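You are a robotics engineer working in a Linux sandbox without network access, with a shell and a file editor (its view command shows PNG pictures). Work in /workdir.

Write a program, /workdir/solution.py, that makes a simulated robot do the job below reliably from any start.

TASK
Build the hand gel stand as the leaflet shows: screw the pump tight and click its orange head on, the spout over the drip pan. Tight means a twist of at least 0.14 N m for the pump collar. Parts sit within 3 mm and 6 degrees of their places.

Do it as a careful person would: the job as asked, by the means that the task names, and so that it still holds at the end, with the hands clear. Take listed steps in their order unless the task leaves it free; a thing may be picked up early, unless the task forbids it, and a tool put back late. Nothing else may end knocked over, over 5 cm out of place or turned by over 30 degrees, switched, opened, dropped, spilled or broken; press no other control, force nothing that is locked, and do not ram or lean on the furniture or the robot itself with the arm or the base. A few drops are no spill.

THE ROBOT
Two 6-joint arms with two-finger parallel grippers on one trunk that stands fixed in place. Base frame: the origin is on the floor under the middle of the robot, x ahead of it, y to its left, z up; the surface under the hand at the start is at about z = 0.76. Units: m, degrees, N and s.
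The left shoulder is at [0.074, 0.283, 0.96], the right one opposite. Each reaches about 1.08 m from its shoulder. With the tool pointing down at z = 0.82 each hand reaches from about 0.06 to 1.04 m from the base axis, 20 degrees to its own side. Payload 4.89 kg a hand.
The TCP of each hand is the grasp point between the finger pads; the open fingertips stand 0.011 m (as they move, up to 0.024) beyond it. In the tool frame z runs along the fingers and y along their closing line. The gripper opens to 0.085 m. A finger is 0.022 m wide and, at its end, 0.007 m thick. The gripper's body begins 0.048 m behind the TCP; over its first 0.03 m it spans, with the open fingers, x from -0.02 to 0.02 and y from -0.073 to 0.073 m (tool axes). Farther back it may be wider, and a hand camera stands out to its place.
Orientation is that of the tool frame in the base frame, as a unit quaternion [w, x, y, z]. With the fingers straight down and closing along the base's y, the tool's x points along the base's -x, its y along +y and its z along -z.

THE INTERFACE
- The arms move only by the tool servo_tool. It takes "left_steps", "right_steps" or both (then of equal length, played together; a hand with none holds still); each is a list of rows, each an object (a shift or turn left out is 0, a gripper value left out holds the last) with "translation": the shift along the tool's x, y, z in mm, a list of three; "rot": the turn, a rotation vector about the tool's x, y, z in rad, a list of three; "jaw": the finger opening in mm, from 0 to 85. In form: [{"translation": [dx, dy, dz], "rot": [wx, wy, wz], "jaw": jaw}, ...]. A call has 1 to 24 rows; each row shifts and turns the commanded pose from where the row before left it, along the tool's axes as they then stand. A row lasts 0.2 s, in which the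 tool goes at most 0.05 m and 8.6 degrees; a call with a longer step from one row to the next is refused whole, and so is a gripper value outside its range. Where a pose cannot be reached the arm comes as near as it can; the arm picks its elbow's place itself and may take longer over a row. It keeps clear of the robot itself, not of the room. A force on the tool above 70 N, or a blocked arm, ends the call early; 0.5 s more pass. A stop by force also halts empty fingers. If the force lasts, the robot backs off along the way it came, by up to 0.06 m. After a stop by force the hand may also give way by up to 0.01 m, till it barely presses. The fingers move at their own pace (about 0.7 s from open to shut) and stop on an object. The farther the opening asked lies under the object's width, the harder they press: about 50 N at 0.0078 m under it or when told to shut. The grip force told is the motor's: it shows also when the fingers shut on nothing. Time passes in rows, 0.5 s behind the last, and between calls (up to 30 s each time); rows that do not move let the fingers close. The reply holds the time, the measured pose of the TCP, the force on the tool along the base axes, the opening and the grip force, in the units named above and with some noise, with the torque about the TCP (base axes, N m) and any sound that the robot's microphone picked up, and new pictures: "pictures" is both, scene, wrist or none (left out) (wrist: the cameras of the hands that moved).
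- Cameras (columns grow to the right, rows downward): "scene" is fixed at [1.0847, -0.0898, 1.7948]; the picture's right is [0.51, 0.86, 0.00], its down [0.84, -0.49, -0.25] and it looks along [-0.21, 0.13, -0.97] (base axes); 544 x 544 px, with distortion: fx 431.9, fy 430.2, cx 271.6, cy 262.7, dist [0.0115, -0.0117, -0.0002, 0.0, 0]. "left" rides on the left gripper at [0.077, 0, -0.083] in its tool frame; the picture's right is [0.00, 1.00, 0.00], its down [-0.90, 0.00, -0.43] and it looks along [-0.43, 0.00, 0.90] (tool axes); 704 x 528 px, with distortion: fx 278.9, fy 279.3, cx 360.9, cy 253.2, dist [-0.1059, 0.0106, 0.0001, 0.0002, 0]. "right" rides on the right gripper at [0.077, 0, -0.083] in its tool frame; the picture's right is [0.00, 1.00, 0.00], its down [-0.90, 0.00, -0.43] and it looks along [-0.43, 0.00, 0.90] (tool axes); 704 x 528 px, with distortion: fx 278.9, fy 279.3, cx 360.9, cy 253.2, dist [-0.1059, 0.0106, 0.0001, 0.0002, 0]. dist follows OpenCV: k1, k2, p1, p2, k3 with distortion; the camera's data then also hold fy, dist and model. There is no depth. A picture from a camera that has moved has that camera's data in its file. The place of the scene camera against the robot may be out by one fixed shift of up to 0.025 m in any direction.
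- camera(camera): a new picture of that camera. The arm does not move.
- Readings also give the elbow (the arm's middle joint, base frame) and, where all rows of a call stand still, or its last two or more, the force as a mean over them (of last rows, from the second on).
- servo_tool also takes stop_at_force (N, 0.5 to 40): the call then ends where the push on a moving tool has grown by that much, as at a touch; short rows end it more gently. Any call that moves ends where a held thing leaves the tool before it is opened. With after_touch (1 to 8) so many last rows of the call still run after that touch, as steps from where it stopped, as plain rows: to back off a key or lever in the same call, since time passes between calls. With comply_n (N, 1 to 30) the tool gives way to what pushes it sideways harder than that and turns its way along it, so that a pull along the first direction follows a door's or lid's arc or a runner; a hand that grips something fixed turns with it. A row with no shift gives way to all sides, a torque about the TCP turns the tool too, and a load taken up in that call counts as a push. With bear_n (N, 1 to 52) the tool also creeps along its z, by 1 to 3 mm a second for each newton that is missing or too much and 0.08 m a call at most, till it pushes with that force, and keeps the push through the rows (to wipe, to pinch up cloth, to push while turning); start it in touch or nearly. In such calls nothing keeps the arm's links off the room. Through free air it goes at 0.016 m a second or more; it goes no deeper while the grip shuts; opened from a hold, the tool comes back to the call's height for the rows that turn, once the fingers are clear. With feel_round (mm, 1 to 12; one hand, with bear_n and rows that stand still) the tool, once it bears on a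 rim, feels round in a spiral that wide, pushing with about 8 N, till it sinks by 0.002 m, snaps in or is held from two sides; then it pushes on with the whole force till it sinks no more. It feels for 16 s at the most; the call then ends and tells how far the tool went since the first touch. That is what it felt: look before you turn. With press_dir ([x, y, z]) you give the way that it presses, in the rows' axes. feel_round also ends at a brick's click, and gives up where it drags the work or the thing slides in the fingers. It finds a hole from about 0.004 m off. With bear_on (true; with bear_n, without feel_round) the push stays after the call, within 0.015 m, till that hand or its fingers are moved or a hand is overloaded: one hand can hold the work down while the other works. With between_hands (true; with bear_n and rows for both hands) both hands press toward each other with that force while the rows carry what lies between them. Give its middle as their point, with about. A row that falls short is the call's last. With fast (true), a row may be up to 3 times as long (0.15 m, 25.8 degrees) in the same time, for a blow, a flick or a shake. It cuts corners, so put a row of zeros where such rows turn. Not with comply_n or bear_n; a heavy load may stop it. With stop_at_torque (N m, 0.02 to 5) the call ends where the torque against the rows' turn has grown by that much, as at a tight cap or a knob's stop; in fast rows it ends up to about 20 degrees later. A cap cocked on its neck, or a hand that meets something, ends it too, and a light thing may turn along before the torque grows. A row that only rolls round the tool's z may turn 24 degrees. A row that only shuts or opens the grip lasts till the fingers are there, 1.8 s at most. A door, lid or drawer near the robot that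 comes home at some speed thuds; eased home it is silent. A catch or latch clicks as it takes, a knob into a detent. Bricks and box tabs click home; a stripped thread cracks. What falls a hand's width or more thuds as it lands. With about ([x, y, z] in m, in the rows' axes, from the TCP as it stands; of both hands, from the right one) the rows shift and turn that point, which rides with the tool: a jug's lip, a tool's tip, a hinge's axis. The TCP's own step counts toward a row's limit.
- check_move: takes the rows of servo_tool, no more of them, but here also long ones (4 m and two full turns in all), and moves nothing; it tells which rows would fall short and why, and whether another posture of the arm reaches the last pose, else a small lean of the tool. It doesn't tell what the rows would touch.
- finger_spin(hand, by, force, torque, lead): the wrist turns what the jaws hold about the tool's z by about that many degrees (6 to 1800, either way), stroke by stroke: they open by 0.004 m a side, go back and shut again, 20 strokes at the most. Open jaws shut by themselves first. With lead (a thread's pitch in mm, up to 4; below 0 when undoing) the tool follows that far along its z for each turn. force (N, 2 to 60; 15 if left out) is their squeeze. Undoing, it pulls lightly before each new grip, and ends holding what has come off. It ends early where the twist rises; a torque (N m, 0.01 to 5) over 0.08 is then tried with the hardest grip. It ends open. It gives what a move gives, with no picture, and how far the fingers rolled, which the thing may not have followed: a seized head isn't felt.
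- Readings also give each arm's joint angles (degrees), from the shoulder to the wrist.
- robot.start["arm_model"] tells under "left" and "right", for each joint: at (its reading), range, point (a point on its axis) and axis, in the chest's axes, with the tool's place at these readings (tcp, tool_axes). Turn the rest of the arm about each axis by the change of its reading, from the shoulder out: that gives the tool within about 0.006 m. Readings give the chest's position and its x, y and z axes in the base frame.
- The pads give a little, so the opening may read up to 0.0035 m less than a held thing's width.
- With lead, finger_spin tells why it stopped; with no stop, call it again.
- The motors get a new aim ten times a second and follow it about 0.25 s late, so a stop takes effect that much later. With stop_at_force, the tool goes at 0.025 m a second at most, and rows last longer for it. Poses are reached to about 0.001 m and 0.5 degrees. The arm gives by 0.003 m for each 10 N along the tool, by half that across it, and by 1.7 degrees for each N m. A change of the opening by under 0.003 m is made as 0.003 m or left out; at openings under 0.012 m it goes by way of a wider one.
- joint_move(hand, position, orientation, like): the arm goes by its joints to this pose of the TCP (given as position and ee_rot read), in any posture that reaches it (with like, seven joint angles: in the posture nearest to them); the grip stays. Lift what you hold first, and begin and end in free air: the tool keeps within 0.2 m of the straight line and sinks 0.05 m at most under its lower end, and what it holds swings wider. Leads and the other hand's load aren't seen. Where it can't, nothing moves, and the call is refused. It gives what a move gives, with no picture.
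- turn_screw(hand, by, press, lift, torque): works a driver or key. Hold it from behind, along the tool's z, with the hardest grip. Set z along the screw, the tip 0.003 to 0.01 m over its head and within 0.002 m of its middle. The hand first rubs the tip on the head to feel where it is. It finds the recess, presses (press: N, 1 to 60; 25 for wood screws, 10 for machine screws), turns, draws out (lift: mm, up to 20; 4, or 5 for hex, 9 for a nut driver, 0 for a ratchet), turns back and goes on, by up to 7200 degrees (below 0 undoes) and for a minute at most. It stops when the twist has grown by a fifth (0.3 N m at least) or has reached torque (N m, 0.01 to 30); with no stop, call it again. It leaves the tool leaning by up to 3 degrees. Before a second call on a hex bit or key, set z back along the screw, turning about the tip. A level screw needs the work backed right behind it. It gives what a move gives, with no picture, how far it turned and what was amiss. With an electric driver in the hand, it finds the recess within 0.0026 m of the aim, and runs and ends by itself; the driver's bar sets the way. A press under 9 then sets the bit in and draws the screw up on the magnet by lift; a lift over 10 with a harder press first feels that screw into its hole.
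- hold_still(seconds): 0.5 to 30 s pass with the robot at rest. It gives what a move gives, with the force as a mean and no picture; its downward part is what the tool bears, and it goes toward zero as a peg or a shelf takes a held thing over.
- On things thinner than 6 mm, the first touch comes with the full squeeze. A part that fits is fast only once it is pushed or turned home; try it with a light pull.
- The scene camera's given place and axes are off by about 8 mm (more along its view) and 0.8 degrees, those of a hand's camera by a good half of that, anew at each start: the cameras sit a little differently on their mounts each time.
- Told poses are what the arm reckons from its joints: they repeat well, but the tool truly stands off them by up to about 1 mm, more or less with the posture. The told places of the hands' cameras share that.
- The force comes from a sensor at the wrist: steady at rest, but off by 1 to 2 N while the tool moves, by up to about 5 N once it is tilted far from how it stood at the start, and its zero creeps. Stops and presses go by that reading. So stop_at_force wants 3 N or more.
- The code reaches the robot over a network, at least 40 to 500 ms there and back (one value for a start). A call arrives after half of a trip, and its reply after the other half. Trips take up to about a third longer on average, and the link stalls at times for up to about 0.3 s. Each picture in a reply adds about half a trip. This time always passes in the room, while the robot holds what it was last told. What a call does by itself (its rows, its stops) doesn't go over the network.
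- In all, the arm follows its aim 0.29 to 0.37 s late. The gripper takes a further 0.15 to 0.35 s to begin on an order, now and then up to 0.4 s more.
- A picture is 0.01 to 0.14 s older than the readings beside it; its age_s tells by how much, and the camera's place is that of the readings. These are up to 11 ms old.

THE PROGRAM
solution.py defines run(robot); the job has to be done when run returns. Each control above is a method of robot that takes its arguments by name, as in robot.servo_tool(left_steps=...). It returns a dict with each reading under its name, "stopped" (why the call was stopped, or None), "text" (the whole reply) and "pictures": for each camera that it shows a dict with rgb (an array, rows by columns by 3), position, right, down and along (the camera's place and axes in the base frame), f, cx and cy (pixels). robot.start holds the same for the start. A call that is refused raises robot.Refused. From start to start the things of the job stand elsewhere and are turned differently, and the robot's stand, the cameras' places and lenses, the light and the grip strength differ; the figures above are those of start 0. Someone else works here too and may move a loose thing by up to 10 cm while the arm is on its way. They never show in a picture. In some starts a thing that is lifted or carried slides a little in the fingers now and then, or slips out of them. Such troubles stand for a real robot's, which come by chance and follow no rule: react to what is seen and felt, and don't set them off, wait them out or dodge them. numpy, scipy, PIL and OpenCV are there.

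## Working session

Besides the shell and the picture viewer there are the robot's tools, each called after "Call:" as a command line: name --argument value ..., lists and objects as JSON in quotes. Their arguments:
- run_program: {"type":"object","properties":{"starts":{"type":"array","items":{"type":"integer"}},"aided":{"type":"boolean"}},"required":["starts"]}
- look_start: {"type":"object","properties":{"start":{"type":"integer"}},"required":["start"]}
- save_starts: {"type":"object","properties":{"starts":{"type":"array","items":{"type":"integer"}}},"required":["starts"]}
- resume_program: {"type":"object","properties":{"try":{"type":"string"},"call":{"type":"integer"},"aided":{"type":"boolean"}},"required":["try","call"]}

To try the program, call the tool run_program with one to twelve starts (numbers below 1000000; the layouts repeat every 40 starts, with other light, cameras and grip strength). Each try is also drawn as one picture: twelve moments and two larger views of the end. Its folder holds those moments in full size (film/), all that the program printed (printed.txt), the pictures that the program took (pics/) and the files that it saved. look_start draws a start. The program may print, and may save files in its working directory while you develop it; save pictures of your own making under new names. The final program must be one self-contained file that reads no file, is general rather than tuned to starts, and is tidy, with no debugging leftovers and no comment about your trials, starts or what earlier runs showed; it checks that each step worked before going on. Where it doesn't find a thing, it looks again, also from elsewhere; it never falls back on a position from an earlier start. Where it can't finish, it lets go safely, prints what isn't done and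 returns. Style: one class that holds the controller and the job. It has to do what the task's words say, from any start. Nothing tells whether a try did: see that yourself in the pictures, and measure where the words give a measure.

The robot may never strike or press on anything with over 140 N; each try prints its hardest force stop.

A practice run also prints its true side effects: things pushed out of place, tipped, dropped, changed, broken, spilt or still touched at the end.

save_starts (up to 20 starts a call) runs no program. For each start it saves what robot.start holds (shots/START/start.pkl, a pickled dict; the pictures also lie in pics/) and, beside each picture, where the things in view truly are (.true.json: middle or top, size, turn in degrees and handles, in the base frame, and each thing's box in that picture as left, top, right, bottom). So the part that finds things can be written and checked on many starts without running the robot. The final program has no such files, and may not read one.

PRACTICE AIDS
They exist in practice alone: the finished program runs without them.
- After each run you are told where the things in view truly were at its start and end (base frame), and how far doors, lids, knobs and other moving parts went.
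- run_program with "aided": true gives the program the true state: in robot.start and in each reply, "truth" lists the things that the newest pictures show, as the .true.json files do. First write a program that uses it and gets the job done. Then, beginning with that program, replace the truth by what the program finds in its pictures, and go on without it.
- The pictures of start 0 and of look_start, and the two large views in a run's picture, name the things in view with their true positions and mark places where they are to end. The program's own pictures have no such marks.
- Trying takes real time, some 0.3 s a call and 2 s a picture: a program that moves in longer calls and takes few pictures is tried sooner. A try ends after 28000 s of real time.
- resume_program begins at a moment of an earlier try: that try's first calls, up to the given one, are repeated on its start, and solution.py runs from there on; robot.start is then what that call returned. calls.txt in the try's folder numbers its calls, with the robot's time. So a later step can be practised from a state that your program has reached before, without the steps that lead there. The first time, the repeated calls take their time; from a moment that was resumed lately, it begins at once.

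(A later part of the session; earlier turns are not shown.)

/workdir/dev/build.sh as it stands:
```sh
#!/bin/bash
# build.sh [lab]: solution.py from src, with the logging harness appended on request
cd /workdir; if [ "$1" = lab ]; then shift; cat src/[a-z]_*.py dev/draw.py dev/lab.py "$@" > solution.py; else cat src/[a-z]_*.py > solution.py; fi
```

```bash
cd /workdir; cat src/n_look.py src/o_search.py src/p_plan.py
```

```text
    # -------------------------------------------------------------------------------------------------- looking
    def view_of(self, camera, picture):
        balls = [np.r_[carry(self.tool(side), hand_balls(self.gap(side))),
                       forward(side, self.angles(side))[1]] for side in SIDES]
        return make_view(camera, picture, self.mounts[camera], np.concatenate(balls))

    def look(self, side):
        view = self.view_of(side, self.robot.camera(camera=side)['pictures'][side])
        view.colours, self.greens[side] = colour_shares(view.image, self.greens[side])
        view.carried = self.carried(side, self.tool(side))
        return view

    def carried(self, side, tool):
        """What the hand holds at this tool pose, as a list of (shape, pose)."""
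        held = self.held
        return [(SHAPES[held.name], tool @ held.pose)] if held and held.side == side else []

    def best_view(self, side, tools, points, normals, taken):
        """Of these tool poses the one that best shows a surface, and from a side that it was not seen from."""
        balls, scenery = self.load(side), self.scenery()
        tools = tools[tools[:, 2, 2] < -0.1]
        room = room_for(side, tools, balls, self.obstacles()).min(1)
        tools = tools[room > min(20, max(room.max(initial=0) - 3, 4))]
        if not len(tools):
            return None
        cameras = tools @ CAMERA
        ways = cameras[:, None, :3, 3] - points
        worth, ways = np.maximum((ways * normals).sum(2), 0) / norm(ways, axis=2) ** 2, unit(ways)
        ease = np.exp(-abs((joints(side, tools) - self.angles(side)) * (1, 1, 1, 1, 1, 0.5)).max(1) / 400
                      - (angle_between(tools[:, :3, 2], -Z) / 100) ** 2)
        for view in taken:
            aside = norm(ways - unit(view.told[:3, 3] - points), axis=2)
            worth *= np.where(in_sight(view, points, scenery), np.clip(aside, 0.15, 0.75), 1)
            ease *= np.where(view.camera == side, 0.9 + 0.1 * norm(cameras[:, :3, 0] - view.told[:3, 0], axis=1), 1)
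        view = self.view_of(side, self.lenses[side])
        pixels = project(view, apply(inv(cameras), points)) - view.middle
        order = np.argsort(-ease * (worth * (abs(pixels + (0, 95)) < (270, 135)).all(2)).sum(1))[:40]
        merits = []
        for k in order:
            view.told, view.carried = cameras[k], self.carried(side, tools[k])
            view.balls = carry(tools[k], hand_balls(self.gap(side)))
            merits.append(ease[k] * worth[k] @ in_sight(view, points, scenery))
        return tools[order[np.argmax(merits)]] if max(merits) > 0 else None

    def photograph(self, side, tools, points, normals, count, taken=()):
        """Takes pictures of a surface from several of these tool poses."""
        self.use(side)
        some, views = self.random.permutation(len(points))[:250], list(taken)
        for _ in range(count):
            goal = self.best_view(side, tools, points[some], normals[some], views)
            if goal is not None:
                tools = tools[norm(tools[:, :3] - goal[:3], axis=(1, 2)) > 1e-6]
                if way := self.route(side, goal):
                    self.travel(side, goal, way)
                    views.append(self.look(side))
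        return views

    def scan(self, points, count, distance, views=()):
        """Takes pictures of a stretch of the table with both hands."""
        for side in SIDES:
            tools = self.random.permutation(around(self.random.permutation(points)[:40], distance))[:5000]
            views = self.photograph(side, tools, points, Z + 0 * points, count, views)
        return views

    def inspect(self, side, name, count, distances=(190, 250), taken=()):
        """Takes close pictures of a thing from several sides."""
        shape, T = SHAPES[name], self.things[name]
        tools = np.concatenate([around([apply(T, shape.middle)], distance) for distance in distances])
        points, normals = apply(T, shape.skin + shape.normal), shape.normal @ T[:3, :3].T
        return self.photograph(side, tools, points, normals, count, taken)

    # ------------------------------------------------------------------------------------------------- finding
    def find_bench(self):
        """Finds the board, the foot and the leaflet from high up.  Returns the views and the fits of board and foot."""
        for side in SIDES:
            self.line(side, pose(60 * Z) @ self.aim[side])
        for shift in ((0, 0, 0), (40, 0, 50), (-50, 0, 20)):
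            views = []
            for side, s in SIDES.items():
                self.use(side)
                for goal in pose(((640, -130 * s, 1190), (700, -260 * s, 1170))) @ turn(Z, (0, 90 * s)) @ DOWN:
                    self.travel(side, pose(shift) @ goal)
                    views.append(self.look(side))
            fits = find_board(views)
            if fits and min(fit.match for fit in fits) > 0.55:
                leaflet = find_leaflet(views, fits[0].pose)
                if leaflet.match > 0.4:
                    self.things.update(board=fits[0].pose, foot=fits[1].pose, leaflet=leaflet.pose)
                    self.leaflet_home = leaflet.pose if self.leaflet_home is None else self.leaflet_home
                    return views, fits
        raise RuntimeError('the board with the foot and the leaflet was not found')

    def table(self):
        """Points over the board and the table round it."""
        return apply(self.things['board'], lattice(np.linspace(-290, 270, 15), np.linspace(-450, 490, 22), 20))

    def survey(self):
        """Finds all things, and measures how the cameras sit on the hands."""
        self.things, self.unseen = {}, 1030.0
        views, fits = self.find_bench()
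        self.things.update({name: self.seat(name) for name in self.built})

        def calibrate(spans, *without):
            fit_edges(fits, views, self.scenery('board', 'foot', *without), spans, calibrate=True)
            self.things.update(board=fits[0].pose, foot=fits[1].pose)

        self.unseen = 970.0
        views = self.scan(self.table(), 6, 330, views)
        calibrate((9, 7, 5, 3, 2, 2))
        self.lost = {name: None for name in PARTS if name not in self.built}
        if 'post' in self.lost:
            self.lost['post'] = self.things['board'] @ HOLDER
            self.recognise('post', views, 0.55)
        self.identify(views, self.table(), 0.55)
        self.search()
        close = [view for side in SIDES for view in self.inspect(side, 'foot', 3)]
        views += close
        calibrate((4, 3, 2, 2))
        self.review(close)
        self.surveyed = True

    def lose(self, name, T):
        self.things.pop(name, None)
        self.lost[name] = T

    def identify(self, views, points, least):
        """Picks out the lost parts that the views show on the stretch of table under the points."""
        names = [name for name in PLAINEST_FIRST if name in self.lost]
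        for name, T in find_parts(names, views, self.things, points, least).items():
            self.things[name] = T
            del self.lost[name]

    def recognise(self, name, views, least):
        """Looks for a lost part where it was last and, if that was over its seat, on the way down."""
        shape, T, seat, obstacles = SHAPES[name], self.lost[name], self.seat(name), self.scenery()
        drop = apply(T, shape.middle) - apply(seat, shape.middle)
        heights = np.arange(0, min(drop[2], PARTS[name].rise + 10) if norm(drop[:2]) < 40 else 0, 5)
        found = max((fit_part(shape, start, clearest(views, shape, start, obstacles, 5), obstacles, False)
                     for start in [T, *pose(np.outer(heights, Z)) @ seat]), key=evidence)
        if found.match > least and found.seen > 100:
            self.things[name] = grounded(shape, found.pose, self.things)
            del self.lost[name]

    def search(self, views=()):
        """Looks for the lost parts: in the views at hand, round where they were, then on the whole table."""
        last = {name: apply(T, SHAPES[name].middle) for name, T in self.lost.items() if T is not None}
        square = np.linspace(-170, 170, 11)
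        stretches = [lattice(x + square, y + square, TABLE + 20) for x, y, _ in last.values()]
        tries = [(points, 0, 0, 0.68) for points in stretches if views]
        tries += [(points, 3, 280, 0.62) for points in stretches]
        tries += [(self.table(), 6, distance, 0.55) for distance in (330, 280)]
        for points, count, distance, least in tries:
            if self.lost and count:
                for side in SIDES:
                    self.park(side)
                self.unseen = 970.0 if 'post' in self.lost else 900.0
                views = self.scan(points, count, distance)
            for name in [name for name in last if name in self.lost]:
                self.recognise(name, views, max(least, 0.62))
            if self.lost:
                self.identify(views, points, least)
        if self.lost:
            raise RuntimeError('not found: ' + ', '.join(self.lost))
        self.unseen = None

    def review(self, views, *without):
        """Checks the loose parts that the views show, and looks for those that have gone from their places."""
        for name in [name for name in self.loose() if name not in without]:
            found = guess(SHAPES[name], self.things[name], (1, 1, 1, 1, 1, 1))
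            fit_edges([found], views, self.scenery(name), (4, 3, 2))
            if found.seen > 150 and found.match < 0.4:
                self.lose(name, found.pose)
            elif found.seen > 150 and found.match > 0.65:
                self.things[name] = found.pose
        self.search(views)

    def locate(self, side, name):
        """Measures a loose part from close by, and finds it anew if it has been moved.  Returns the views."""
        for _ in range(3):
            views = self.inspect(side, name, 2)
            found = polish(SHAPES[name], self.things[name], views, self.scenery(name))
            if found.match > 0.58 and found.seen > 100:
                self.things[name] = grounded(found.shape, found.pose, self.things)
                self.review(views, name)
                return views
            self.lose(name, self.things[name])
            self.search(views)
        raise RuntimeError(f'the {name} does not show well enough')

    def measure(self, names, views):
        """Measures the foot and these parts on it.  Returns their fits."""
        def attempt(place, spans):
            found = {}
            for name in dict.fromkeys(['foot', *names]):
                doubt = (2, 2, 0.2, 0.05, 0.05, 1) if name == 'foot' else (2, 2, 1, 1, 1, 2)
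                found[name] = guess(SHAPES[name], place(name), doubt, place(name))
            fit_edges(list(found.values()), views, self.scenery(*found), spans)
            return found

        fits = attempt(self.things.get, (5, 3, 2, 2))
        if any(fit.seen > 60 and fit.match < 0.68 for fit in fits.values()):
            fits = max(fits, attempt(self.things.get, (8, 5, 3, 2, 2)), attempt(self.seat, (5, 3, 2, 2)),
                       key=lambda found: sum(map(evidence, found.values())))
        if fits['foot'].seen > 300 and fits['foot'].match < 0.4:
            self.surveyed = False
            raise RuntimeError('the foot is not where it was')
        self.things.update({name: fit.pose for name, fit in fits.items() if fit.seen > 60 and fit.match > 0.45})
        return fits

    # ------------------------------------------------------------------------------------------------ planning
    def seat(self, name):
        """Where a part belongs, as the foot stands."""
        if name == 'foot':
            return self.things['foot']
        return self.things['foot'] @ pose(-THREAD * (name == 'pump' and self.tight) * Z) @ PARTS[name].seat

    def seat_on(self, name, mate):
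        """Where a part belongs, as the part that takes it really stands."""
        nominal, T, top = self.seat(mate), self.things[mate], SHAPES[mate].high[2] * Z
        shift = (apply(T, top) - apply(nominal, top)) * (1, 1, 0)
        yaw = untwist(inv(nominal) @ T)[5] if mate in ('pan', 'cradle') else 0
        return pose(shift) @ nominal @ turn(Z, yaw) @ inv(nominal) @ self.seat(name)

    def lift(self, name, T):
        """How far a part has to be raised from this pose to come free."""
        x, y, z = apply(T, SHAPES[name].middle) - apply(self.seat(name), SHAPES[name].middle)
        return max(LIFT, PARTS[name].rise + 20 - z) if np.hypot(x, y) < 15 else LIFT

    def rate(self, name, grasps, T, useful=True):
        """What each grasp of a part at this pose costs each arm, and the tool poses that go with the costs."""
        tools = (T @ PARTS[name].same)[:, None] @ grasps['tool']
        level = (tools[..., 2, 2] < 0.05) & (abs(tools[..., 2, 1]) < 0.8)
        costs, chosen, obstacles = [], [], self.obstacles(name)
        for side, wanted in zip(SIDES, np.broadcast_to(useful, (2, len(grasps)))):
            room = np.where((wanted & level)[..., None], (12.0, 30.0), 0)
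            for width in np.unique(grasps['width']):
                shut, wide = hand_balls(width), hand_balls(opening_for(width))
                checks = [(0, 0, shut), (0, 0, wide), (0, STAND_OFF, wide), (0, STAND_OFF / 2, wide)]
                for up, back, balls in checks + [(up, 0, shut) for up in np.arange(self.lift(name, T), 5, -22)]:
                    open_ = (room > LEAST_ROOM).all(-1) & (grasps['width'] == width)
                    room[open_] = np.minimum(room[open_], room_for(
                        side, pose(up * Z) @ tools[open_] @ pose(-back * Z), balls, obstacles))
            cost = awkwardness(side, tools, room)
            costs.append(cost.min(0))
            chosen.append(tools[cost.argmin(0), np.arange(len(grasps))])
        return SimpleNamespace(pose=T, cost=np.array(costs), tool=np.array(chosen))

    def resting_places(self, name):
        """Free poses on the board in which to put a part down and take it anew."""
        shape, board, others = SHAPES[name], self.things['board'], self.scenery(name)
        spots = apply(board, lattice(np.linspace(-100, 100, 7), np.linspace(-285, 285, 16), BOARD))
        rings = np.multiply.outer(np.arange(10, 130, 12), turn(Z, np.arange(0, 360, 12.0))[:, :3, 0])
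        probes = spots[:, None, None] + rings + 15 * Z
        free = clearance(np.pad(probes, [(0, 0)] * 3 + [(0, 1)]), others).min(2) > 13
        merit = np.cumprod(free, 1).sum(1) - norm(spots[:, :2] - (700, 0), axis=1) / 120
        places = []
        for _ in range(3):
            spot = spots[merit.argmax()]
            merit[norm(spots - spot, axis=1) < 130] = -np.inf
            for up in PARTS[name].rests:
                places += [T for T in pose(spot) @ resting(shape, up, range(0, 360, 45))
                           if clearance(carry(pose(15 * Z) @ T, shape.balls), others).min() > 10]
        return places

    def plan(self, name, aside=False):
        """The next leg of a part's way to its seat: the arm, the grasp, and the pose in which to let go; or None.
        With aside it leads to a resting place in any case.  What has been tried before counts as worse."""
        grasps, T = self.grasps[name], self.things[name]
        if self.rate(name, grasps, T).cost.min() > 9:
            more = make_grasps(name, scant=True)
            grasps = np.r_[grasps, more[np.isfinite(self.rate(name, more, T).cost).any(0)]]
        nodes = [self.rate(name, grasps, T), self.rate(name, grasps, self.seat(name), grasps['firm'])]
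        picks = self.picks[name]
        nodes[0].cost += [[4 * picks[side, width] for width in grasps['width']] for side in SIDES]
        known = np.isfinite(nodes[0].cost) | np.isfinite(nodes[1].cost)
        for useful, enough in ((None, 28), (known, 50), (True, np.inf)):
            if useful is not None and all(np.isfinite(node.cost).any() for node in nodes[:2]):
                nodes[2:] = [self.rate(name, grasps, place, useful) for place in self.resting_places(name)]
            legs = {(a, b): nodes[a].cost + nodes[b].cost + grasps['strain'] * (1 if b == 1 else 0.3)
                    for a in range(len(nodes)) for b in range(1, len(nodes))}
            lengths = np.full((len(nodes), len(nodes)), np.inf)
            for pair, costs in legs.items():
                lengths[pair] = np.inf if aside and pair == (0, 1) else costs.min() + 6 + 2 * sum(picks.values())
            total, before = dijkstra(lengths, indices=0, return_predecessors=True)
            if total[1] < enough:
                break
        if np.isinf(total[1]):
            return None
        stop = 1
        while before[stop]:
            stop = before[stop]
        arm, k = np.unravel_index(legs[0, stop].argmin(), legs[0, stop].shape)
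        held = inv(nodes[stop].tool[arm, k]) @ nodes[stop].pose
        return SimpleNamespace(name=name, side=list(SIDES)[arm], width=grasps['width'][k], pose=held, cost=total[1],
                               start=nodes[0].tool[arm, k] @ held, goal=nodes[stop].pose, final=stop == 1)

    def in_the_way_later(self):
        """The parts that would be hard to reach once those before them are built in."""
        now, names = dict(self.things), []
        for name in PARTS:
            if name != 'pan' and self.rate(name, self.grasps[name], now[name]).cost.min() > 12:
                names.append(name)
            self.things[name] = self.seat(name)
        self.things = now
        return names

    def easiest(self, tools, gap, name):
        """Of several ways to work on a thing, each a column of tool poses, the easiest: the arm and its first pose."""
        options, flat = [], tools.reshape(-1, 4, 4)
        for side in SIDES:
            costs = awkwardness(side, flat, room_for(side, flat, hand_balls(gap), self.obstacles(name)))
            options += [(cost, side, tool) for cost, tool in zip(costs.reshape(tools.shape[:2]).max(0), tools[0])]
        cost, side, tool = min(options, key=lambda option: option[0])
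        if np.isinf(cost):
            raise RuntimeError(f'there is no room for a hand at the {name}')
        return side, tool

    def from_above(self, point, gap, turns, name, leans=np.eye(4)[None]):
        """The arm and the tool pose to work on a part from above, with room to turn through these angles."""
        tools = (pose(point) @ turn(Z, np.arange(0, 360, 10.0)) @ DOWN @ leans[:, None]).reshape(-1, 4, 4)
        return self.easiest(tools @ twist(lattice(0, 0, (0, -CLOSE_OFF), 0, 0, [0, *turns]))[:, None], gap, name)

    def hindrance(self, name, grasps, changes):
        """What it would cost to take a part and to fit it if things stood otherwise or, for None, were gone."""
        now = self.things
        self.things = {other: T for other, T in {**now, **changes}.items() if T is not None}
        cost = self.rate(name, grasps, now[name]).cost.min()
        cost += self.rate(name, grasps, self.seat(name), grasps['firm']).cost.min()
        self.things = now
        return cost

    def obstruction(self, name):
        """What stands most in the way of a part and can be moved; for the leaflet also how far to slide it."""
        grasps = np.r_[self.grasps[name], make_grasps(name, scant=True)]
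        ends = np.array([self.things[name], self.seat(name)])[:, :3, 3]
        away = {other: norm(ends - self.things[other][:3, 3], axis=1).min() for other in self.loose() if other != name}
        near = [other for other in sorted(away, key=away.get) if away[other] < 180]
        for other in sorted(near + ['leaflet'], key=lambda other: self.hindrance(name, grasps, {other: None})):
            if other == 'leaflet':
                beside, costs = [(SHAPES['beside'], self.things['board'])], {}
                for way in range(-270, 271, 45):
                    T = self.leaflet_slid(way)
                    if clearance(carry(T, SHAPES['leaflet'].balls), beside, floor=0).min() > 20:
                        costs[way] = self.hindrance(name, grasps, {other: T}) + abs(way) / 100
                if np.isfinite(min(costs.values(), default=np.inf)) and (way := min(costs, key=costs.get)):
                    return other, way
            elif self.plan(other, aside=True):
                return other, None
        raise RuntimeError(f'there is no way to take the {name} and fit it')

    def leaflet_slid(self, way):
        return pose(way * self.things['board'][:3, 1]) @ self.things['leaflet']
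```

```bash
cd /workdir; cat src/q_hand.py
```

```text
    # ------------------------------------------------------------------------------------------------ handling
    def come_in(self, side, tool, opening, distance=STAND_OFF):
        """Brings the open hand in front of a tool pose."""
        self.use(side)
        self.set_jaw(side, opening)
        self.travel(side, tool @ pose(-distance * Z))

    def reach(self, side, tool):
        """Goes the last stretch to a tool pose, feeling its way."""
        distance = apart(self.aim[side], tool)[0]
        self.line(side, tool @ pose((5 - distance) * Z), step=3, rest=0)
        stopped = self.line(side, tool, step=3, stop_at_force=6)
        if stopped and (short := apart(self.tool(side), tool)[0]) > 2.5:
            self.back_out(side, distance - short)
            raise RuntimeError('the fingers met something')

    def back_out(self, side, distance=STAND_OFF):
        self.line(side, self.aim[side] @ pose(-distance * Z), step=10)

    def nearest_arm(self, name):
        return 'left' if self.things[name][1, 3] > 0 else 'right'

    def make_room(self, name):
        other, way = self.obstruction(name)
        if other == 'leaflet':
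            self.slide_leaflet(way)
        else:
            self.put_aside(other)

    def measure_leaflet(self, side):
        T = self.things['leaflet']
        found = guess(SHAPES['leaflet'], T, (8, 8, 0.5, 0.2, 0.2, 2), pose(T[:3, 3]))
        fit_edges([found], self.inspect(side, 'leaflet', 2, (330,)), self.scenery('leaflet'), (10, 6, 4, 3))
        if found.match < 0.4:
            raise RuntimeError('the leaflet is not where it should be')
        self.things['leaflet'] = found.pose

    def slide_leaflet(self, way):
        """Takes the leaflet's stand by its top edge and slides it along the board, which gives an elbow room."""
        swept = [(SHAPES['easel'], self.leaflet_slid(some)) for some in (0, way)]
        for name in self.loose():
            if clearance(carry(self.things[name], SHAPES[name].balls), swept, floor=0).min() < 8:
                self.put_aside(name)
        self.measure_leaflet(self.nearest_arm('leaflet'))
        spots = twist(lattice(0, np.arange(-160, 161, 40), SHAPES['leaflet'].high[2], (-25, 0, 25), 0, 0))
        grips = (spots[:, None] @ turn(Z, (-90, 90)) @ DOWN).reshape(-1, 4, 4)
        tools = np.array([self.leaflet_slid(some) @ grips for some in np.linspace(0, way, 5)])
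        side, tool = self.easiest(np.r_[tools, tools @ pose(-STAND_OFF * Z)], 30, 'leaflet')
        self.come_in(side, tool, 30)
        self.reach(side, tool)
        self.set_jaw(side, 0)
        if self.gripping(side):
            along = self.things['board'][:3, 1]
            self.line(side, pose(way * along) @ tool, step=5, stop_at_force=20)
            self.things['leaflet'] = self.leaflet_slid((self.tool(side) - tool)[:3, 3] @ along)
        self.set_jaw(side, 30)
        self.back_out(side)
        self.measure_leaflet(side)

    def pick(self, name, aside=False):
        """Takes a part and lifts it."""
        leg, shape = self.plan(name, aside), SHAPES[name]
        side = leg.side if leg else self.nearest_arm(name)
        views = self.locate(side, name)
        leg = self.plan(name, aside)
        if not leg:
            self.make_room(name)
            raise RuntimeError(f'room had to be made for the {name}')
        if leg.side != side:
            side, views = leg.side, self.inspect(leg.side, name, 2)
        self.come_in(side, leg.start @ inv(leg.pose), opening_for(leg.width))
        last = [self.look(side)]
        fits = [guess(shape, leg.start, (1.5, 1.5, 0.4, 1.5, 1.5, 1.5)) for _ in range(2)]
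        for fit, some in zip(fits, (last, views + last)):
            fit_edges([fit], some, self.scenery(name), (3, 2, 2))
        if fits[0].match < 0.45:
            self.lose(name, leg.start)
            self.search(last)
            raise RuntimeError(f'the {name} has been moved')
        start = fits[1].pose
        self.picks[name][side, leg.width] += 1
        self.reach(side, start @ inv(leg.pose))
        self.set_jaw(side, leg.width - SQUEEZE)
        # The jaws centre the part between them, but leave it where it is along the pads.
        leg.pose = pose((inv(self.tool(side)) @ start @ inv(leg.pose))[:3, 3] * (1, 0, 1)) @ leg.pose
        self.held = leg
        del self.things[name]
        self.line(side, pose(self.lift(name, start) * Z) @ self.aim[side], step=6)
        self.check_hold(self.look(side))

    def check_hold(self, view):
        """Measures how the part sits between the fingers."""
        held, tool = self.held, self.tool(self.held.side)
        view = SimpleNamespace(**{**vars(view), 'carried': []})

        def fit(slide, doubt, spans):
            found = guess(SHAPES[held.name], tool @ twist(slide) @ held.pose, doubt, tool)
            fit_edges([found], [view], self.scenery(), spans)
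            return found

        def better(old, new, margin):
            return new if new.match > old.match + margin else old

        firm, loose = (0.5, 0.5, 0.5, 0.7, 1, 0.7), (3, 0.5, 3, 1, 8, 1)
        found = fit(np.zeros(6), firm, (4, 3, 2, 2))
        chance = 0.08 * np.sqrt(300 / np.clip(found.seen, 30, 300))  # a short edge fits more easily by chance
        found = better(found, fit(np.zeros(6), loose, (16, 10, 6, 3, 2, 2)), chance)
        if found.match < 0.66 and found.seen > 100:
            fits = [fit(slide, loose, (8, 5, 3, 2, 2)) for slide in SLIDES]
            found = better(found, max(fits, key=lambda slid: slid.match), 0.16)
        if found.match < 0.45:
            raise RuntimeError(f'the {held.name} does not sit in the hand as it should')
        held.pose = inv(tool) @ found.pose

    def let_go(self):
        held, self.held = self.held, None
        self.things[held.name] = self.tool(held.side) @ held.pose
        self.set_jaw(held.side, opening_for(held.width))
        self.back_out(held.side)

    def put_down(self, goal):
        """Sets the held part down at a pose."""
        held = self.held
        self.travel(held.side, pose(LIFT * Z) @ goal @ inv(held.pose))
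        with contextlib.suppress(RuntimeError):
            self.check_hold(self.look(held.side))
        tool = goal @ inv(held.pose)
        if not self.line(held.side, pose(5 * Z) @ tool, step=3, stop_at_force=5):
            self.line(held.side, pose(-8 * Z) @ tool, step=1, stop_at_force=4)
        self.let_go()

    def empty_hand(self):
        """After a step went wrong: puts down what is held.  What has slipped out is in its seat or lost."""
        held = self.held
        if held and self.gripping(held.side):
            grasp = np.array([(inv(held.pose), held.width, 0, False)], self.grasps[held.name].dtype)
            arm = list(SIDES).index(held.side)
            places = [self.rate(held.name, grasp, T) for T in self.resting_places(held.name) + [held.start]]
            best = min(places, key=lambda place: place.cost[arm, 0])
            self.put_down(best.tool[arm, 0] @ held.pose if np.isfinite(best.cost[arm, 0]) else held.start)
        elif held:
            self.held, self.things[held.name] = None, self.tool(held.side) @ held.pose
            if self.offset(held.name)[0] < 15:
                self.things[held.name] = self.seat(held.name)
                self.set_jaw(held.side, opening_for(held.width))
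                self.back_out(held.side)
            else:
                self.lose(held.name, self.things[held.name])
                self.line(held.side, pose(STAND_OFF * Z) @ self.aim[held.side], step=5, stop_at_force=10)

    # ------------------------------------------------------------------------------------------------- fitting
    def line_up(self):
        """Brings the held part over its seat, and measures it and what takes it.
        Returns the pose in which it has to pass each of its gates, taken down to the height of the seat."""
        held = self.held
        name, side, gates = held.name, held.side, PARTS[held.name].gates
        mates = [mate for mate, _ in gates]

        def hover():
            return pose((PARTS[name].rise + 14) * Z) @ self.seat_on(name, mates[0]) @ inv(held.pose)

        points, normals = [], []
        for mate, height in gates:
            shape, T = SHAPES[mate], self.things[mate]
            near = np.argsort(norm(apply(T, shape.skin) - apply(self.seat(name), height * Z), axis=1))[:300]
            points.append(apply(T, (shape.skin + shape.normal)[near]))
            normals.append(shape.normal[near] @ T[:3, :3].T)
        tools = pose(lattice((-60, -30, 0, 30, 60), (-60, -30, 0, 30, 60), (15, 45))) @ hover()
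        views = self.photograph(side, tools, np.concatenate(points), np.concatenate(normals), 2)
        if views:
            self.check_hold(views[-1])
            self.measure(mates, views)
        self.travel(side, hover())
        views.append(self.look(side))
        self.check_hold(views[-1])
        self.measure(mates, views)
        return [(self.seat_on(name, mate), height) for mate, height in gates]

    def height(self):
        """How far the held part is above its seat."""
        return (self.tool(self.held.side) @ self.held.pose - self.seat(self.held.name))[2, 3]

    def lower(self, gates, aside, floor, push):
        """Lowers the held part through its gates till it meets something: gently at each gate, firmly between."""
        held, height = self.held, self.height()
        for place, gate in gates + [(gates[-1][0], floor)]:
            for level, step, force in ((gate + 4, 2.5, max(push, 10)), (gate - 5, 0.7, push)):
                if level < height - 0.5:
                    height, tool = level, pose(aside + level * Z) @ place @ inv(held.pose)
                    if self.line(held.side, tool, step, stop_at_force=force):
                        return

    def insert(self):
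        """Puts the held part in its seat; where it jams, tries again a little aside.  Tells whether it went in."""
        held, gates = self.held, self.line_up()
        side, (place, level) = held.side, gates[0]
        floor = 8 if held.name == 'head' else 0
        for count, peck in enumerate(PECKS):
            aside = self.things['foot'][:3, :3] @ peck
            self.line(side, pose(aside + (level + 4) * Z) @ place @ inv(held.pose), step=3)
            self.settle(side)
            self.lower(gates, aside, floor, PARTS[held.name].push + count / 3)
            height = self.height()
            if self.click_on() if held.name == 'head' else height < 3.5 + count / 2:
                self.let_go()
                return True
            place, gate = min([gate for gate in gates if gate[1] > height - 3] or gates[:1], key=lambda gate: gate[1])
            level = max(gate, height) if height > gate - 12 else height + 2
            self.line(side, pose((level + 4 - height) * Z) @ self.aim[side], step=2)
        self.line(side, pose((PARTS[held.name].rise + 20 - self.height()) * Z) @ self.aim[side], step=3)
        return False

    def press(self, side, limit):
        """Pushes the head down in small steps till it has clicked or the force is at the limit, and eases off.
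        Tells how far the tool sank."""
        rest, top = self.force(side)[2], self.tool(side)[2, 3]
        for _ in range(25):
            done = self.clicked
            self.line(side, pose(-2.5 * Z) @ self.aim[side])
            self.clicked = done or 'snap' in str(self.state.get('heard'))
            if done or self.force(side)[2] - rest > limit or top - self.tool(side)[2, 3] > 12:
                break
        sunk = top - self.tool(side)[2, 3]
        for _ in range(8):
            push = self.force(side)[2] - rest
            if push > 3:
                self.line(side, pose(0.35 * push * Z) @ self.aim[side], step=3)
        self.aim[side] = pose(self.tool(side)[:3, 3], self.aim[side][:3, :3])
        return sunk

    def click_on(self):
        """Pushes the held head onto the pump's stem as hard as the grip allows.  Tells whether the stem took it."""
        side = self.held.side
        self.set_jaw(side, 0)
        return self.press(side, min(self.state[side + '_finger_force'] - 4, 42)) > 2.5 or self.clicked

    def press_home(self):
        """Presses the head the rest of the way with the fingertips."""
        tilts = np.array([0, -10, 10, -20, 20])
        tips = turn(Y, tilts) @ pose(9 * np.outer(np.sign(tilts), X) - fingertip(0) * Z)
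        side, tool = self.from_above(apply(self.things['head'], SHAPES['head'].high[2] * Z), 0, [], 'head', tips)
        self.come_in(side, tool, 0, CLOSE_OFF)
        self.line(side, pose(5 * Z) @ tool, step=3, stop_at_force=6)
        if self.line(side, pose(-6 * Z) @ tool, step=0.7, stop_at_force=4):
            self.press(side, 55)
        self.back_out(side, CLOSE_OFF)

    def aim_spout(self, name):
        """Tells whether the clicked head's spout points at the drip pan; if it does not, turns it there."""
        seat = self.things[name] = self.seat_on(name, 'pump')
        views = self.inspect(self.working, name, 3)
        self.measure([], views)
        found = max((fit_part(SHAPES[name], T, views, self.scenery(name), rough)
                     for T in seat @ turn(Z, np.arange(-40, 41, 8.0)) for rough in (False, True)), key=evidence)
        if found.match < 0.6:
            raise RuntimeError('the head does not show on the pump')
        self.things[name], yaw = found.pose, untwist(inv(self.seat(name)) @ found.pose)[5]
        if abs(yaw) > 3:
            self.turn_head(-yaw)
        return abs(yaw) <= 3

    def turn_head(self, angle):
        """The bottle turns along to the end of its play before the head gives, so the hand goes too far and back."""
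        grasps, T = self.grasps['head'][self.grasps['head']['firm']], self.things['head']
        rated = self.rate('head', grasps, T)
        arm, k = np.unravel_index((rated.cost + grasps['strain']).argmin(), rated.cost.shape)
        if np.isinf(rated.cost[arm, k]):
            raise RuntimeError('there is no room for a hand at the head')
        side, tool, width = list(SIDES)[arm], rated.tool[arm, k], grasps['width'][k]
        self.come_in(side, tool, opening_for(width))
        self.reach(side, tool)
        self.set_jaw(side, width - SQUEEZE)
        far = angle + 5 * np.sign(angle)
        if not self.follow(side, T @ turn(Z, np.linspace(0, far, 20)) @ inv(T) @ tool, stop_at_torque=0.18):
            self.line(side, T @ turn(Z, angle) @ inv(T) @ tool)
        self.set_jaw(side, opening_for(width))
        self.back_out(side)

    def aim_at_collar(self, turns):
        """Picks the arm to take the pump's collar from above, and measures with it, since the arms differ a little.
        Returns the arm, its tool pose at the collar, and how far the bottle stands off the middle of its place."""
        def middle():
            return apply(self.things['foot'] @ PARTS['pump'].seat, (2 + fingertip(COLLAR)) * Z)

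        side, tool = self.from_above(middle(), COLLAR + 10, turns, 'pump')
        self.measure(['bottle'], self.inspect(side, 'bottle', 3))
        shift = (self.seat_on('pump', 'bottle') - self.seat('pump'))[:3, 3]
        return side, pose(middle() + shift, tool[:3, :3]), shift

    def shift_bottle(self, side, goal):
        """Carries the bottle by the gripped collar, just clear of the foot, to this tool pose."""
        self.follow(side, [pose(1.5 * Z) @ goal])
        self.settle(side, 0.6)
        self.follow(side, [goal])

    def screw(self, name):
        """Turns the pump's collar, stroke by stroke.  Tells whether the twist at the wrist shows that it is tight."""
        if self.tight:
            return True
        stroke, zeros = np.linspace(-35, 35, 21), []
        side, tool, shift = self.aim_at_collar(stroke[::4])
        path = tool @ turn(Z, stroke) @ pose(np.outer(stroke - stroke[0], Z) * PITCH / 360)
        self.come_in(side, path[0], COLLAR + 10, CLOSE_OFF)
        self.reach(side, path[0])
        for _ in range(16):
            zeros.append(self.state[side + '_ft_torque'][2])
            self.set_jaw(side, COLLAR - SQUEEZE - 1)
            if not self.gripping(side):
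                break
            if self.follow(side, path[1:], stop_at_torque=0.06):
                self.tight = self.tighten(side, path, np.mean(zeros[-4:]))
            if self.tight:  # the twist has pushed the bottle to the end of its play
                self.shift_bottle(side, pose(tool[:3, 3] - shift, self.aim[side][:3, :3]) @ turn(Z, -4))
            self.set_jaw(side, COLLAR + 10)
            if self.tight:
                break
            self.line(side, path[0])
            self.settle(side)
        self.back_out(side, CLOSE_OFF)
        self.things[name] = self.seat(name)
        return self.tight

    def tighten(self, side, path, zero):
        """Goes on along the stroke in small steps.  Tells whether the twist has become enough."""
        done = np.argmin([apart(self.tool(side), tool)[1] for tool in path])
        for tool in between(path[done], path[-1], np.linspace(0, 1, 2 * (len(path) - done) - 1)[1:]):
            self.follow(side, [tool])
            if self.state[side + '_ft_torque'][2] - zero > TIGHT:
                return True
        return False

    def centre(self, name):
        """Tells whether the bottle stands in the middle of its play; if it does not, shifts it there."""
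        side, tool, shift = self.aim_at_collar([])
        if norm(shift) < 1.6:
            return True
        self.come_in(side, tool, COLLAR + 10, CLOSE_OFF)
        self.reach(side, tool)
        self.set_jaw(side, COLLAR - SQUEEZE)
        self.shift_bottle(side, pose(-shift) @ tool)
        self.set_jaw(side, COLLAR + 10)
        self.back_out(side, CLOSE_OFF)
        self.things[name] = self.seat(name)
        return False
```

```bash
cd /workdir; cat src/r_job.py; cat dev/lab.py
```

```text
    # ----------------------------------------------------------------------------------------------- the steps
    def offset(self, name):
        """How far a part is from its seat: across, in height, and in degrees."""
        seat, T = self.seat(name), self.things[name]
        if name == 'pump':
            T = pose(T[:3, 3], align(Z, T[:3, 2])[:3, :3] @ seat[:3, :3])
        x, y, z = apply(T, SHAPES[name].middle) - apply(seat, SHAPES[name].middle)
        return np.hypot(x, y), z, apart(seat, T)[1]

    def check(self, name):
        """Looks at a part that may be in its seat, and tells whether it is."""
        def nearest_twin(T):
            return min(T @ PARTS[name].same, key=lambda twin: sum(apart(twin, self.seat(name))))

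        self.things[name] = nearest_twin(self.things[name])
        if self.offset(name)[0] > 10:
            return False
        if name == 'pump':
            self.things[name] = pose(self.things[name][:3, 3], self.seat(name)[:3, :3])
        views = self.inspect(self.working, name, 2)
        match = self.measure([name], views)[name].match
        if match < 0.66:
            starts = self.things[name], self.seat(name)
            found = max((polish(SHAPES[name], T, views, self.scenery(name)) for T in starts), key=evidence)
            if found.match > max(match + 0.06, 0.55):
                self.things[name], match = nearest_twin(found.pose), found.match
        across, height, angle = self.offset(name)
        play = 5 if name in ('bottle', 'pump', 'head') else 3
        return match > 0.5 and across < play and -5 < height < (4 if name == 'post' else 2.5) and angle < 6

    def check_head(self):
        """Tells whether the head has clicked on, and presses it home if it only rests on the stem.
        A head that is on must never be lifted: the bottle would come with it."""
        if not self.clicked:
            self.check('head')
            across, height, _ = self.offset('head')
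            if across < 6 and -5 < height < 12:
                self.press_home()
                if not self.clicked:
                    self.check('head')
                    across, height, _ = self.offset('head')
                    self.clicked = across < 5 and -5 < height < 2.5
        return self.clicked

    def install(self, name):
        """Tells whether a part is in its seat; if it is not, takes it one leg of its way there."""
        if self.check_head() if name == 'head' else self.check(name):
            return True
        self.pick(name)
        if not self.held.final:
            self.put_down(self.held.goal)
        elif not self.insert():
            print(f'The {name} does not go in.')
            for mate in (dict(PARTS[name].gates).keys() - {'pump'}) & set(self.built[-1:]):
                self.insist(self.install, mate, 6)
        return False

    def put_aside(self, name):
        self.pick(name, aside=True)
        self.put_down(self.held.goal)
        return True

    def put_back(self, name):
        """Tells whether the leaflet stands where it stood; if it does not, slides it back."""
        way = (self.leaflet_home - self.things[name])[:3, 3] @ self.things['board'][:3, 1]
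        if abs(way) > 15:
            self.slide_leaflet(way)
        return abs(way) <= 15

    def insist(self, step, name, attempts):
        """Repeats a step till it tells that it is done."""
        for _ in range(attempts):
            try:
                self.empty_hand()
                if not self.surveyed:
                    self.survey()
                self.search()
                if step(name):
                    return True
            except TROUBLE as trouble:
                print(f'At the {name}: {trouble}.')
        return False

    def build(self):
        if not self.insist(lambda _: self.surveyed, 'start', 3):
            raise RuntimeError('not all things were found')
        for name in self.in_the_way_later():
            self.insist(self.put_aside, name, 4)
        for name in PARTS:
            if not self.insist(self.install, name, 14):
                raise RuntimeError(f'the {name} could not be fitted')
            self.built.append(name)
            if name == 'pump' and not self.insist(self.screw, name, 3):
                raise RuntimeError('the pump does not get tight')
            if name == 'head' and not self.insist(self.aim_spout, name, 4):
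                print('Not done: the spout is not seen to point straight at the drip pan.')
            if name == 'head' and not self.insist(self.centre, 'bottle', 4):
                print('Not done: the bottle stands a little off the middle of its place.')

    def finish(self):
        """Leaves the leaflet where it stood, and the hands empty and clear of the stand."""
        with contextlib.suppress(*TROUBLE):
            self.empty_hand()
        with contextlib.suppress(*TROUBLE):
            if self.held:
                self.line(self.held.side, pose(-400 * Z) @ self.aim[self.held.side], step=3, stop_at_force=4)
                self.let_go()
        self.lost = {}
        if self.surveyed and not self.insist(self.put_back, 'leaflet', 4):
            print('Not done: the leaflet is not back in its place.')
        for side in SIDES:
            with contextlib.suppress(*TROUBLE):
                self.park(side)

    def run(self):
        try:
            self.build()
        except TROUBLE as trouble:
            print(f'Stopped: {trouble}.')
        self.finish()
        missing = [name for name in PARTS if name not in self.built]
        print('Not fitted: ' + ', '.join(missing) + '.' if missing else 'All parts of the stand are fitted.')


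def run(robot):
    GelStand(robot).run()

import pickle,time,os,sys,traceback
np.set_printoptions(precision=1,suppress=True,linewidth=220)
class Counter:
    def __init__(s,r): s.r=r; s.n=0; s.start=r.start; s.Refused=r.Refused; s.truth={}; s.fresh=set()
    def __getattr__(s,k):
        def f(**kw):
            out=getattr(s.r,k)(**kw); s.n+=1
            if k=='camera': s.fresh=set()
            for t in out.get('truth') or []:
                s.truth[t['name']]=t
                if k=='camera': s.fresh.add(t['name'])
            return out
        return f
FITS=[]; _fit=fit_edges
def fit_edges(guesses,views,obstacles,*a,**k):
    before=[g.pose for g in guesses]; _fit(guesses,views,obstacles,*a,**k); FITS.append((guesses,views,obstacles,before)); del FITS[:-40]
WHO={id(v):k for k,v in SHAPES.items()}
def pack(v):
    d=dict(vars(v)); d['image']=v.image.astype('u1'); d['colours']=None; d['balls']=v.balls.astype('f4'); d['carried']=[(WHO[id(a)],b) for a,b in v.carried]; d['mount']=v.mount.copy(); return d
Base=GelStand
class GelStand(Base):
    def __init__(s,robot):
        robot=Counter(robot); s.resumed=False
        if os.path.exists('/workdir/dev/resume.txt') and robot.start['clock']>0:
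            d=pickle.load(open(open('/workdir/dev/resume.txt').read().strip(),'rb'))
            robot.n=d.pop('n'); s.__dict__.update(d); s.robot=robot; s.grasps={n:make_grasps(n) for n in PARTS}; s.resumed=True
        else: super().__init__(robot)
        s.ims=[]; s.nv=0; os.makedirs('views',exist_ok=True)
    def say(s,*a): print('[%d %.0f]'%(s.robot.n,s.state['clock']),*a,flush=True,file=open('log.txt','a'))
    def mark(s,tag):
        d={k:v for k,v in s.__dict__.items() if k not in('robot','grasps','ims','resumed')}; d['n']=s.robot.n
        pickle.dump(d,open(f'state_{s.robot.n}.pkl','wb')); s.say('MARK',tag)
    def err(s,name,T):
        t=s.robot.truth.get(NAMES[name])
        return '' if not t else ('err' if NAMES[name] in s.robot.fresh else 'olderr')+str(apply(T,SHAPES[name].middle)-1000*np.array(t['centre']))
    def show(s,view,g,label,obst=()):
        s.ims.append(overlay(view,[(g.shape,g.pose)],obst,label='%d %s %.2f'%(s.robot.n,label,g.match),size=240))
    def look(s,side):
        v=Base.look(s,side); d=pack(v); ok,d['image']=cv2.imencode('.jpg',d['image'],[1,97])
        d.update(things=dict(s.things),tool=s.tool(side),held=s.held and dict(vars(s.held)),truth={k:s.robot.truth[k] for k in s.robot.fresh},gap=s.gap(side))
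        pickle.dump(d,open(f'views/{s.robot.n}.pkl','wb')); return v
    def command(s,control,**k):
        r=Base.command(s,control,**k)
        if r.get('heard'): s.say('HEARD',r['heard'])
        if control=='servo_tool':
            sd='left' if 'left_steps' in k else 'right'
            print(s.robot.n,'%.1f'%r['clock'],sd[0],len(k[sd+'_steps']),sys._getframe(2).f_code.co_name,sys._getframe(3).f_code.co_name,s.tool(sd)[:3,3],'gap %.1f/%.0f'%(s.gap(sd),r[sd+'_finger_force']),'F',s.force(sd),'M %.2f %.2f %.2f'%tuple(r[sd+'_ft_torque']),r['stopped'] or '',r.get('heard') or '',file=open('moves.txt','a'))
        if r['stopped'] and 'force on the tool change' not in r['stopped'] and 'torque grew' not in r['stopped']: s.say('STOPPED',r['stopped'])
        return r
    def survey(s):
        Base.survey(s); s.say('survey',{k:v.round(1).tolist() for k,v in s.mounts.items()},s.err('foot',s.things['foot'])); s.mark('surveyed')
    def in_the_way_later(s):
        n=[] if s.built else Base.in_the_way_later(s); s.say('early',n); return n
    def insist(s,step,name,*a):
        return True if name in s.built and step.__name__ in('install',) and sys._getframe(1).f_code.co_name=='build' else Base.insist(s,step,name,*a)
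    def install(s,name):
        s.mark(name)
        try: return Base.install(s,name)
        except TROUBLE as e: s.say('TROUBLE',e,[f.name for f in traceback.extract_tb(e.__traceback__)][1:]); raise
    def lose(s,name,T):
        s.say('LOSE',name,T[:3,3],s.err(name,T)); Base.lose(s,name,T)
    def search(s,views=()):
        lost=list(s.lost); Base.search(s,views)
        for n in lost: s.say('FOUND',n,s.things[n][:3,3],s.err(n,s.things[n]))
    def recognise(s,name,views,least):
        Base.recognise(s,name,views,least); s.say('  recognise',name,name in s.things,'%.2f'%max(f[0][0].match for f in FITS[-1:]))
    def review(s,views,*w):
        FITS.clear(); se=s.search; s.search=lambda v:None
        try: Base.review(s,views,*w)
        finally: del s.search
        low=['%s %.2f/%d'%(WHO[id(f[0][0].shape)],f[0][0].match,f[0][0].seen) for f in FITS if f[0][0].seen>100 and f[0][0].match<.62]
        if low: s.say('  review low',low)
        s.search(views)
    def locate(s,side,name):
        T0=s.things[name]; views=Base.locate(s,side,name); g=guess(SHAPES[name],s.things[name],[.01]*6); _fit([g],views,s.scenery(name),(2,))
        s.say('  locate',name,side,'%.2f/%d'%(g.match,g.seen),s.things[name][:3,3],'moved %.1f'%norm(apply(T0,g.shape.middle)-apply(g.pose,g.shape.middle)),'tilt %.1f'%angle_between(g.pose[:3,2],Z),s.err(name,g.pose)); s.show(views[0],g,'locate '+name,s.scenery(name)); return views
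    def plan(s,name,aside=False):
        t=time.process_time(); l=Base.plan(s,name,aside); s.leg=l; s.plantime=time.process_time()-t; return l
    def reach(s,side,tool):
        if FITS and len(FITS)>1 and len(FITS[-2][1])==1 and getattr(s,'leg',0) and s.leg.name==WHO[id(FITS[-2][0][0].shape)]:
            l=s.leg; a,b=FITS[-2][0][0],FITS[-1][0][0]
            s.say('  leg',l.name,l.side,'final' if l.final else 'STAGE %s up %s'%(l.goal[:3,3],l.goal[2,:3]),'w',l.width,'cost %.0f'%l.cost,'tilt %.0f>%.0f'%(angle_between(tool[:3,2],-Z),angle_between((l.goal@inv(l.pose))[:3,2],-Z)),'last %.2f/%d all %.2f'%(a.match,a.seen,b.match),untwist(inv(l.start)@b.pose))
            s.show(FITS[-2][1][0],b,'pre '+l.name); FITS.clear()
        Base.reach(s,side,tool)
    def check_hold(s,view):
        h=s.held; G0=h.pose; tool=s.tool(h.side); FITS.clear()
        try: Base.check_hold(s,view)
        finally:
            gs=[f[0][0] for f in FITS]; gs=gs[:2]+([max(gs[2:],key=lambda g:g.match)] if gs[2:] else [])
            s.say('  hold',h.name,'gap %.1f/%.0f'%(s.gap(h.side),s.state[h.side+'_finger_force']),*['| %.2f/%d %s'%(g.match,g.seen,untwist(inv(tool)@g.pose@inv(G0))) for g in gs],s.err(h.name,tool@h.pose))
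            g=max(gs,key=lambda g:g.match); v=SimpleNamespace(**{**vars(view),'carried':[]}); s.show(v,g,'hold '+h.name)
    def measure(s,names,views):
        before=dict(s.things)
        fits=None
        try: fits=Base.measure(s,names,views)
        finally:
            gs=list(fits.values()) if fits else FITS[-1][0]; s.say('  measure',len(views),*['| %s %.2f/%d %s %s'%(WHO[id(g.shape)],g.match,g.seen,untwist(inv(s.seat(WHO[id(g.shape)]) if k else before['foot'])@g.pose) if k else untwist(inv(before['foot'])@g.pose)[[0,1,5]],s.err(WHO[id(g.shape)],g.pose)) for k,g in enumerate(gs)])
            if views and (len(views)!=2 or not s.held): s.show(views[-1],gs[-1],'meas '+WHO[id(gs[-1].shape)],s.scenery(WHO[id(gs[-1].shape)]))
        return fits
    def lower(s,gates,aside,floor,*a):
        Base.lower(s,gates,aside,floor,*a); h=s.held
        s.say('  lower',h.name,'aside',aside[:2],'h %.1f'%s.height(),'off',((s.tool(h.side)@h.pose)-gates[-1][0])[:2,3],'F',s.force(h.side),'stop' if s.state['stopped'] else 'free')
    def slide_leaflet(s,way):
        s.say('SLIDE',way); Base.slide_leaflet(s,way); s.say('  slid',(s.things['leaflet']-s.leaflet_home)[:3,3])
    def measure_leaflet(s,side):
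        T=s.things['leaflet']
        try: Base.measure_leaflet(s,side)
        finally: g=FITS[-1][0][0]; s.say('  leaflet %.2f/%d'%(g.match,g.seen),g.pose[:3,3],untwist(inv(T)@g.pose)); s.show(FITS[-1][1][0],g,'leaflet')
    def put_aside(s,name):
        s.mark('aside '+name)
        try: return Base.put_aside(s,name)
        except TROUBLE as e: s.say('TROUBLE',e,[f.name for f in traceback.extract_tb(e.__traceback__)][1:]); raise
    def press(s,side,limit):
        r=Base.press(s,side,limit); s.say('  press limit %.0f sunk %.1f'%(limit,r)); return r
    def tighten(s,side,path,zero):
        n=s.robot.n; r=Base.tighten(s,side,path,zero); s.say('  tighten',r,'steps',s.robot.n-n,'M %.2f zero %.2f'%(s.state[side+'_ft_torque'][2],zero),'F',s.force(side),'grip',s.state[side+'_finger_force']); return r
    def screw(s,name):
        s.mark('screw')
        try: return Base.screw(s,name)
        except TROUBLE as e: s.say('TROUBLE',e,[f.name for f in traceback.extract_tb(e.__traceback__)][1:]); raise
    def aim_at_collar(s,turns):
        r=Base.aim_at_collar(s,turns); s.say('  collar',r[0],'shift',r[2][:2]); return r
    def centre(s,name):
        s.mark('centre')
        try: return Base.centre(s,name)
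        except TROUBLE as e: s.say('TROUBLE',e,[f.name for f in traceback.extract_tb(e.__traceback__)][1:]); raise
    def aim_spout(s,name):
        s.mark('spout'); FITS.clear()
        try: r=Base.aim_spout(s,name); return r
        except TROUBLE as e: s.say('TROUBLE',e,[f.name for f in traceback.extract_tb(e.__traceback__)][1:]); raise
        finally: s.say('  spout',*['| %.2f/%d %s'%(f[0][0].match,f[0][0].seen,untwist(inv(s.seat(name))@f[0][0].pose)) for f in sorted(FITS[1:],key=lambda f:-evidence(f[0][0]))[:2]],s.robot.truth.get(NAMES['head'],{}).get('yaw'),s.robot.truth.get(NAMES['pump'],{}).get('yaw'),s.robot.truth.get(NAMES['bottle'],{}).get('yaw'))
    def turn_head(s,angle):
        s.say('  TURN HEAD %.1f'%angle); Base.turn_head(s,angle)
    def put_back(s,name):
        s.mark('put back')
        try: return Base.put_back(s,name)
        except TROUBLE as e: s.say('TROUBLE',e,[f.name for f in traceback.extract_tb(e.__traceback__)][1:]); raise
    def check(s,name):
        n=s.robot.n; r=Base.check(s,name)
        if s.robot.n>n: s.say('CHECK',name,r,np.array(s.offset(name)))
        return r
    def run(s):
        try: Base.run(s)
        finally:
            for k in range(0,len(s.ims),48): sheet(s.ims[k:k+48],8,f'dbg{k//48}.png')
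            import resource; s.say('END cpu %.0f rss %d'%(time.process_time(),resource.getrusage(resource.RUSAGE_SELF).ru_maxrss//1024),s.built)
```

```bash
cd /workdir; cp solution.py tmp/probe050.py; dev/build.sh; cat tmp/probe050.py; ls runs | tail -20; cat runs/050*/printed.txt | cut -c1-400 | head -60
```

```text
import numpy as np
def run(robot):
    s=robot.start
    print({k:v for k,v in s.items() if k not in('pictures','truth','arm_model')})
    for name,row in (('x',{'translation':[20,0,0]}),('-x',{'translation':[-20,0,0]}),('y',{'translation':[0,20,0]}),('-y',{'translation':[0,-20,0]}),('z',{'translation':[0,0,20]}),('-z',{'translation':[0,0,-20]}),
                     ('rx',{'rot':[.1,0,0]}),('-rx',{'rot':[-.1,0,0]}),('ry',{'rot':[0,.1,0]}),('-ry',{'rot':[0,-.1,0]}),('rz',{'rot':[0,0,.1]}),('-rz',{'rot':[0,0,-.1]})):
        print(name,robot.check_move(left_steps=[row])['text'][:400])
045_start108
045_start109
045_start110
045_start111
046_start22
047_start22
048_start22
049_start102
049_start107
049_start109
049_start112
049_start113
049_start114
049_start115
049_start116
049_start117
049_start118
049_start119
049_start120
050_start102
{'stopped': None, 'text': "clock: 934.8\nleft_position: [0.6919, -0.0906, 1.0872]\nleft_ee_rot: [0.572, -0.188, 0.782, 0.164]\nleft_wrist_force: [-1.4, 1.6, 3.6]\nleft_ft_torque: [-0.4, 0.49, -0.3]\nleft_finger_gap: 0.0336\nleft_finger_force: 17.0\nleft_joint angles: [45.2, 47.1, 0.0, 66.4, 154.1, 157.3, 44.6]\nleft_elbow: [0.274, 0.1939, 1.2491]\nleft hand out of reach, approached as far as the a
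x left hand would fall short: row 1 (row 1: the arm would meet the robot's body; short by 0.02 m and 0.0 degrees; no clear posture reaches the last pose from here; it does with the tool turned by [-4.0, -2.0, -14.0] degrees about the base axes)
-x every row is in reach
y every row is in reach
-y left hand would fall short: row 1 (row 1: the arm would meet the robot's body; short by 0.02 m and 0.0 degrees; no clear posture reaches the last pose from here; it does with the tool turned by [-4.0, -2.0, -14.0] degrees about the base axes)
z every row is in reach
-z left hand would fall short: row 1 (row 1: the arm would meet the robot's body; short by 0.02 m and 0.0 degrees; no clear posture reaches the last pose from here; it does with the tool turned by [-4.0, -2.0, -14.0] degrees about the base axes)
rx every row is in reach
-rx left hand would fall short: row 1 (row 1: the arm would meet the robot's body; short by 0.0 m and 6.0 degrees; no clear posture reaches the last pose from here; it does with the tool turned by [-4.0, -2.0, -14.0] degrees about the base axes)
ry every row is in reach
-ry every row is in reach
rz every row is in reach
-rz left hand would fall short: row 1 (row 1: the arm would meet the robot's body; short by 0.0 m and 6.0 degrees; no clear posture reaches the last pose from here; it does with the tool turned by [-3.0, -3.0, -14.0] degrees about the base axes)
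```

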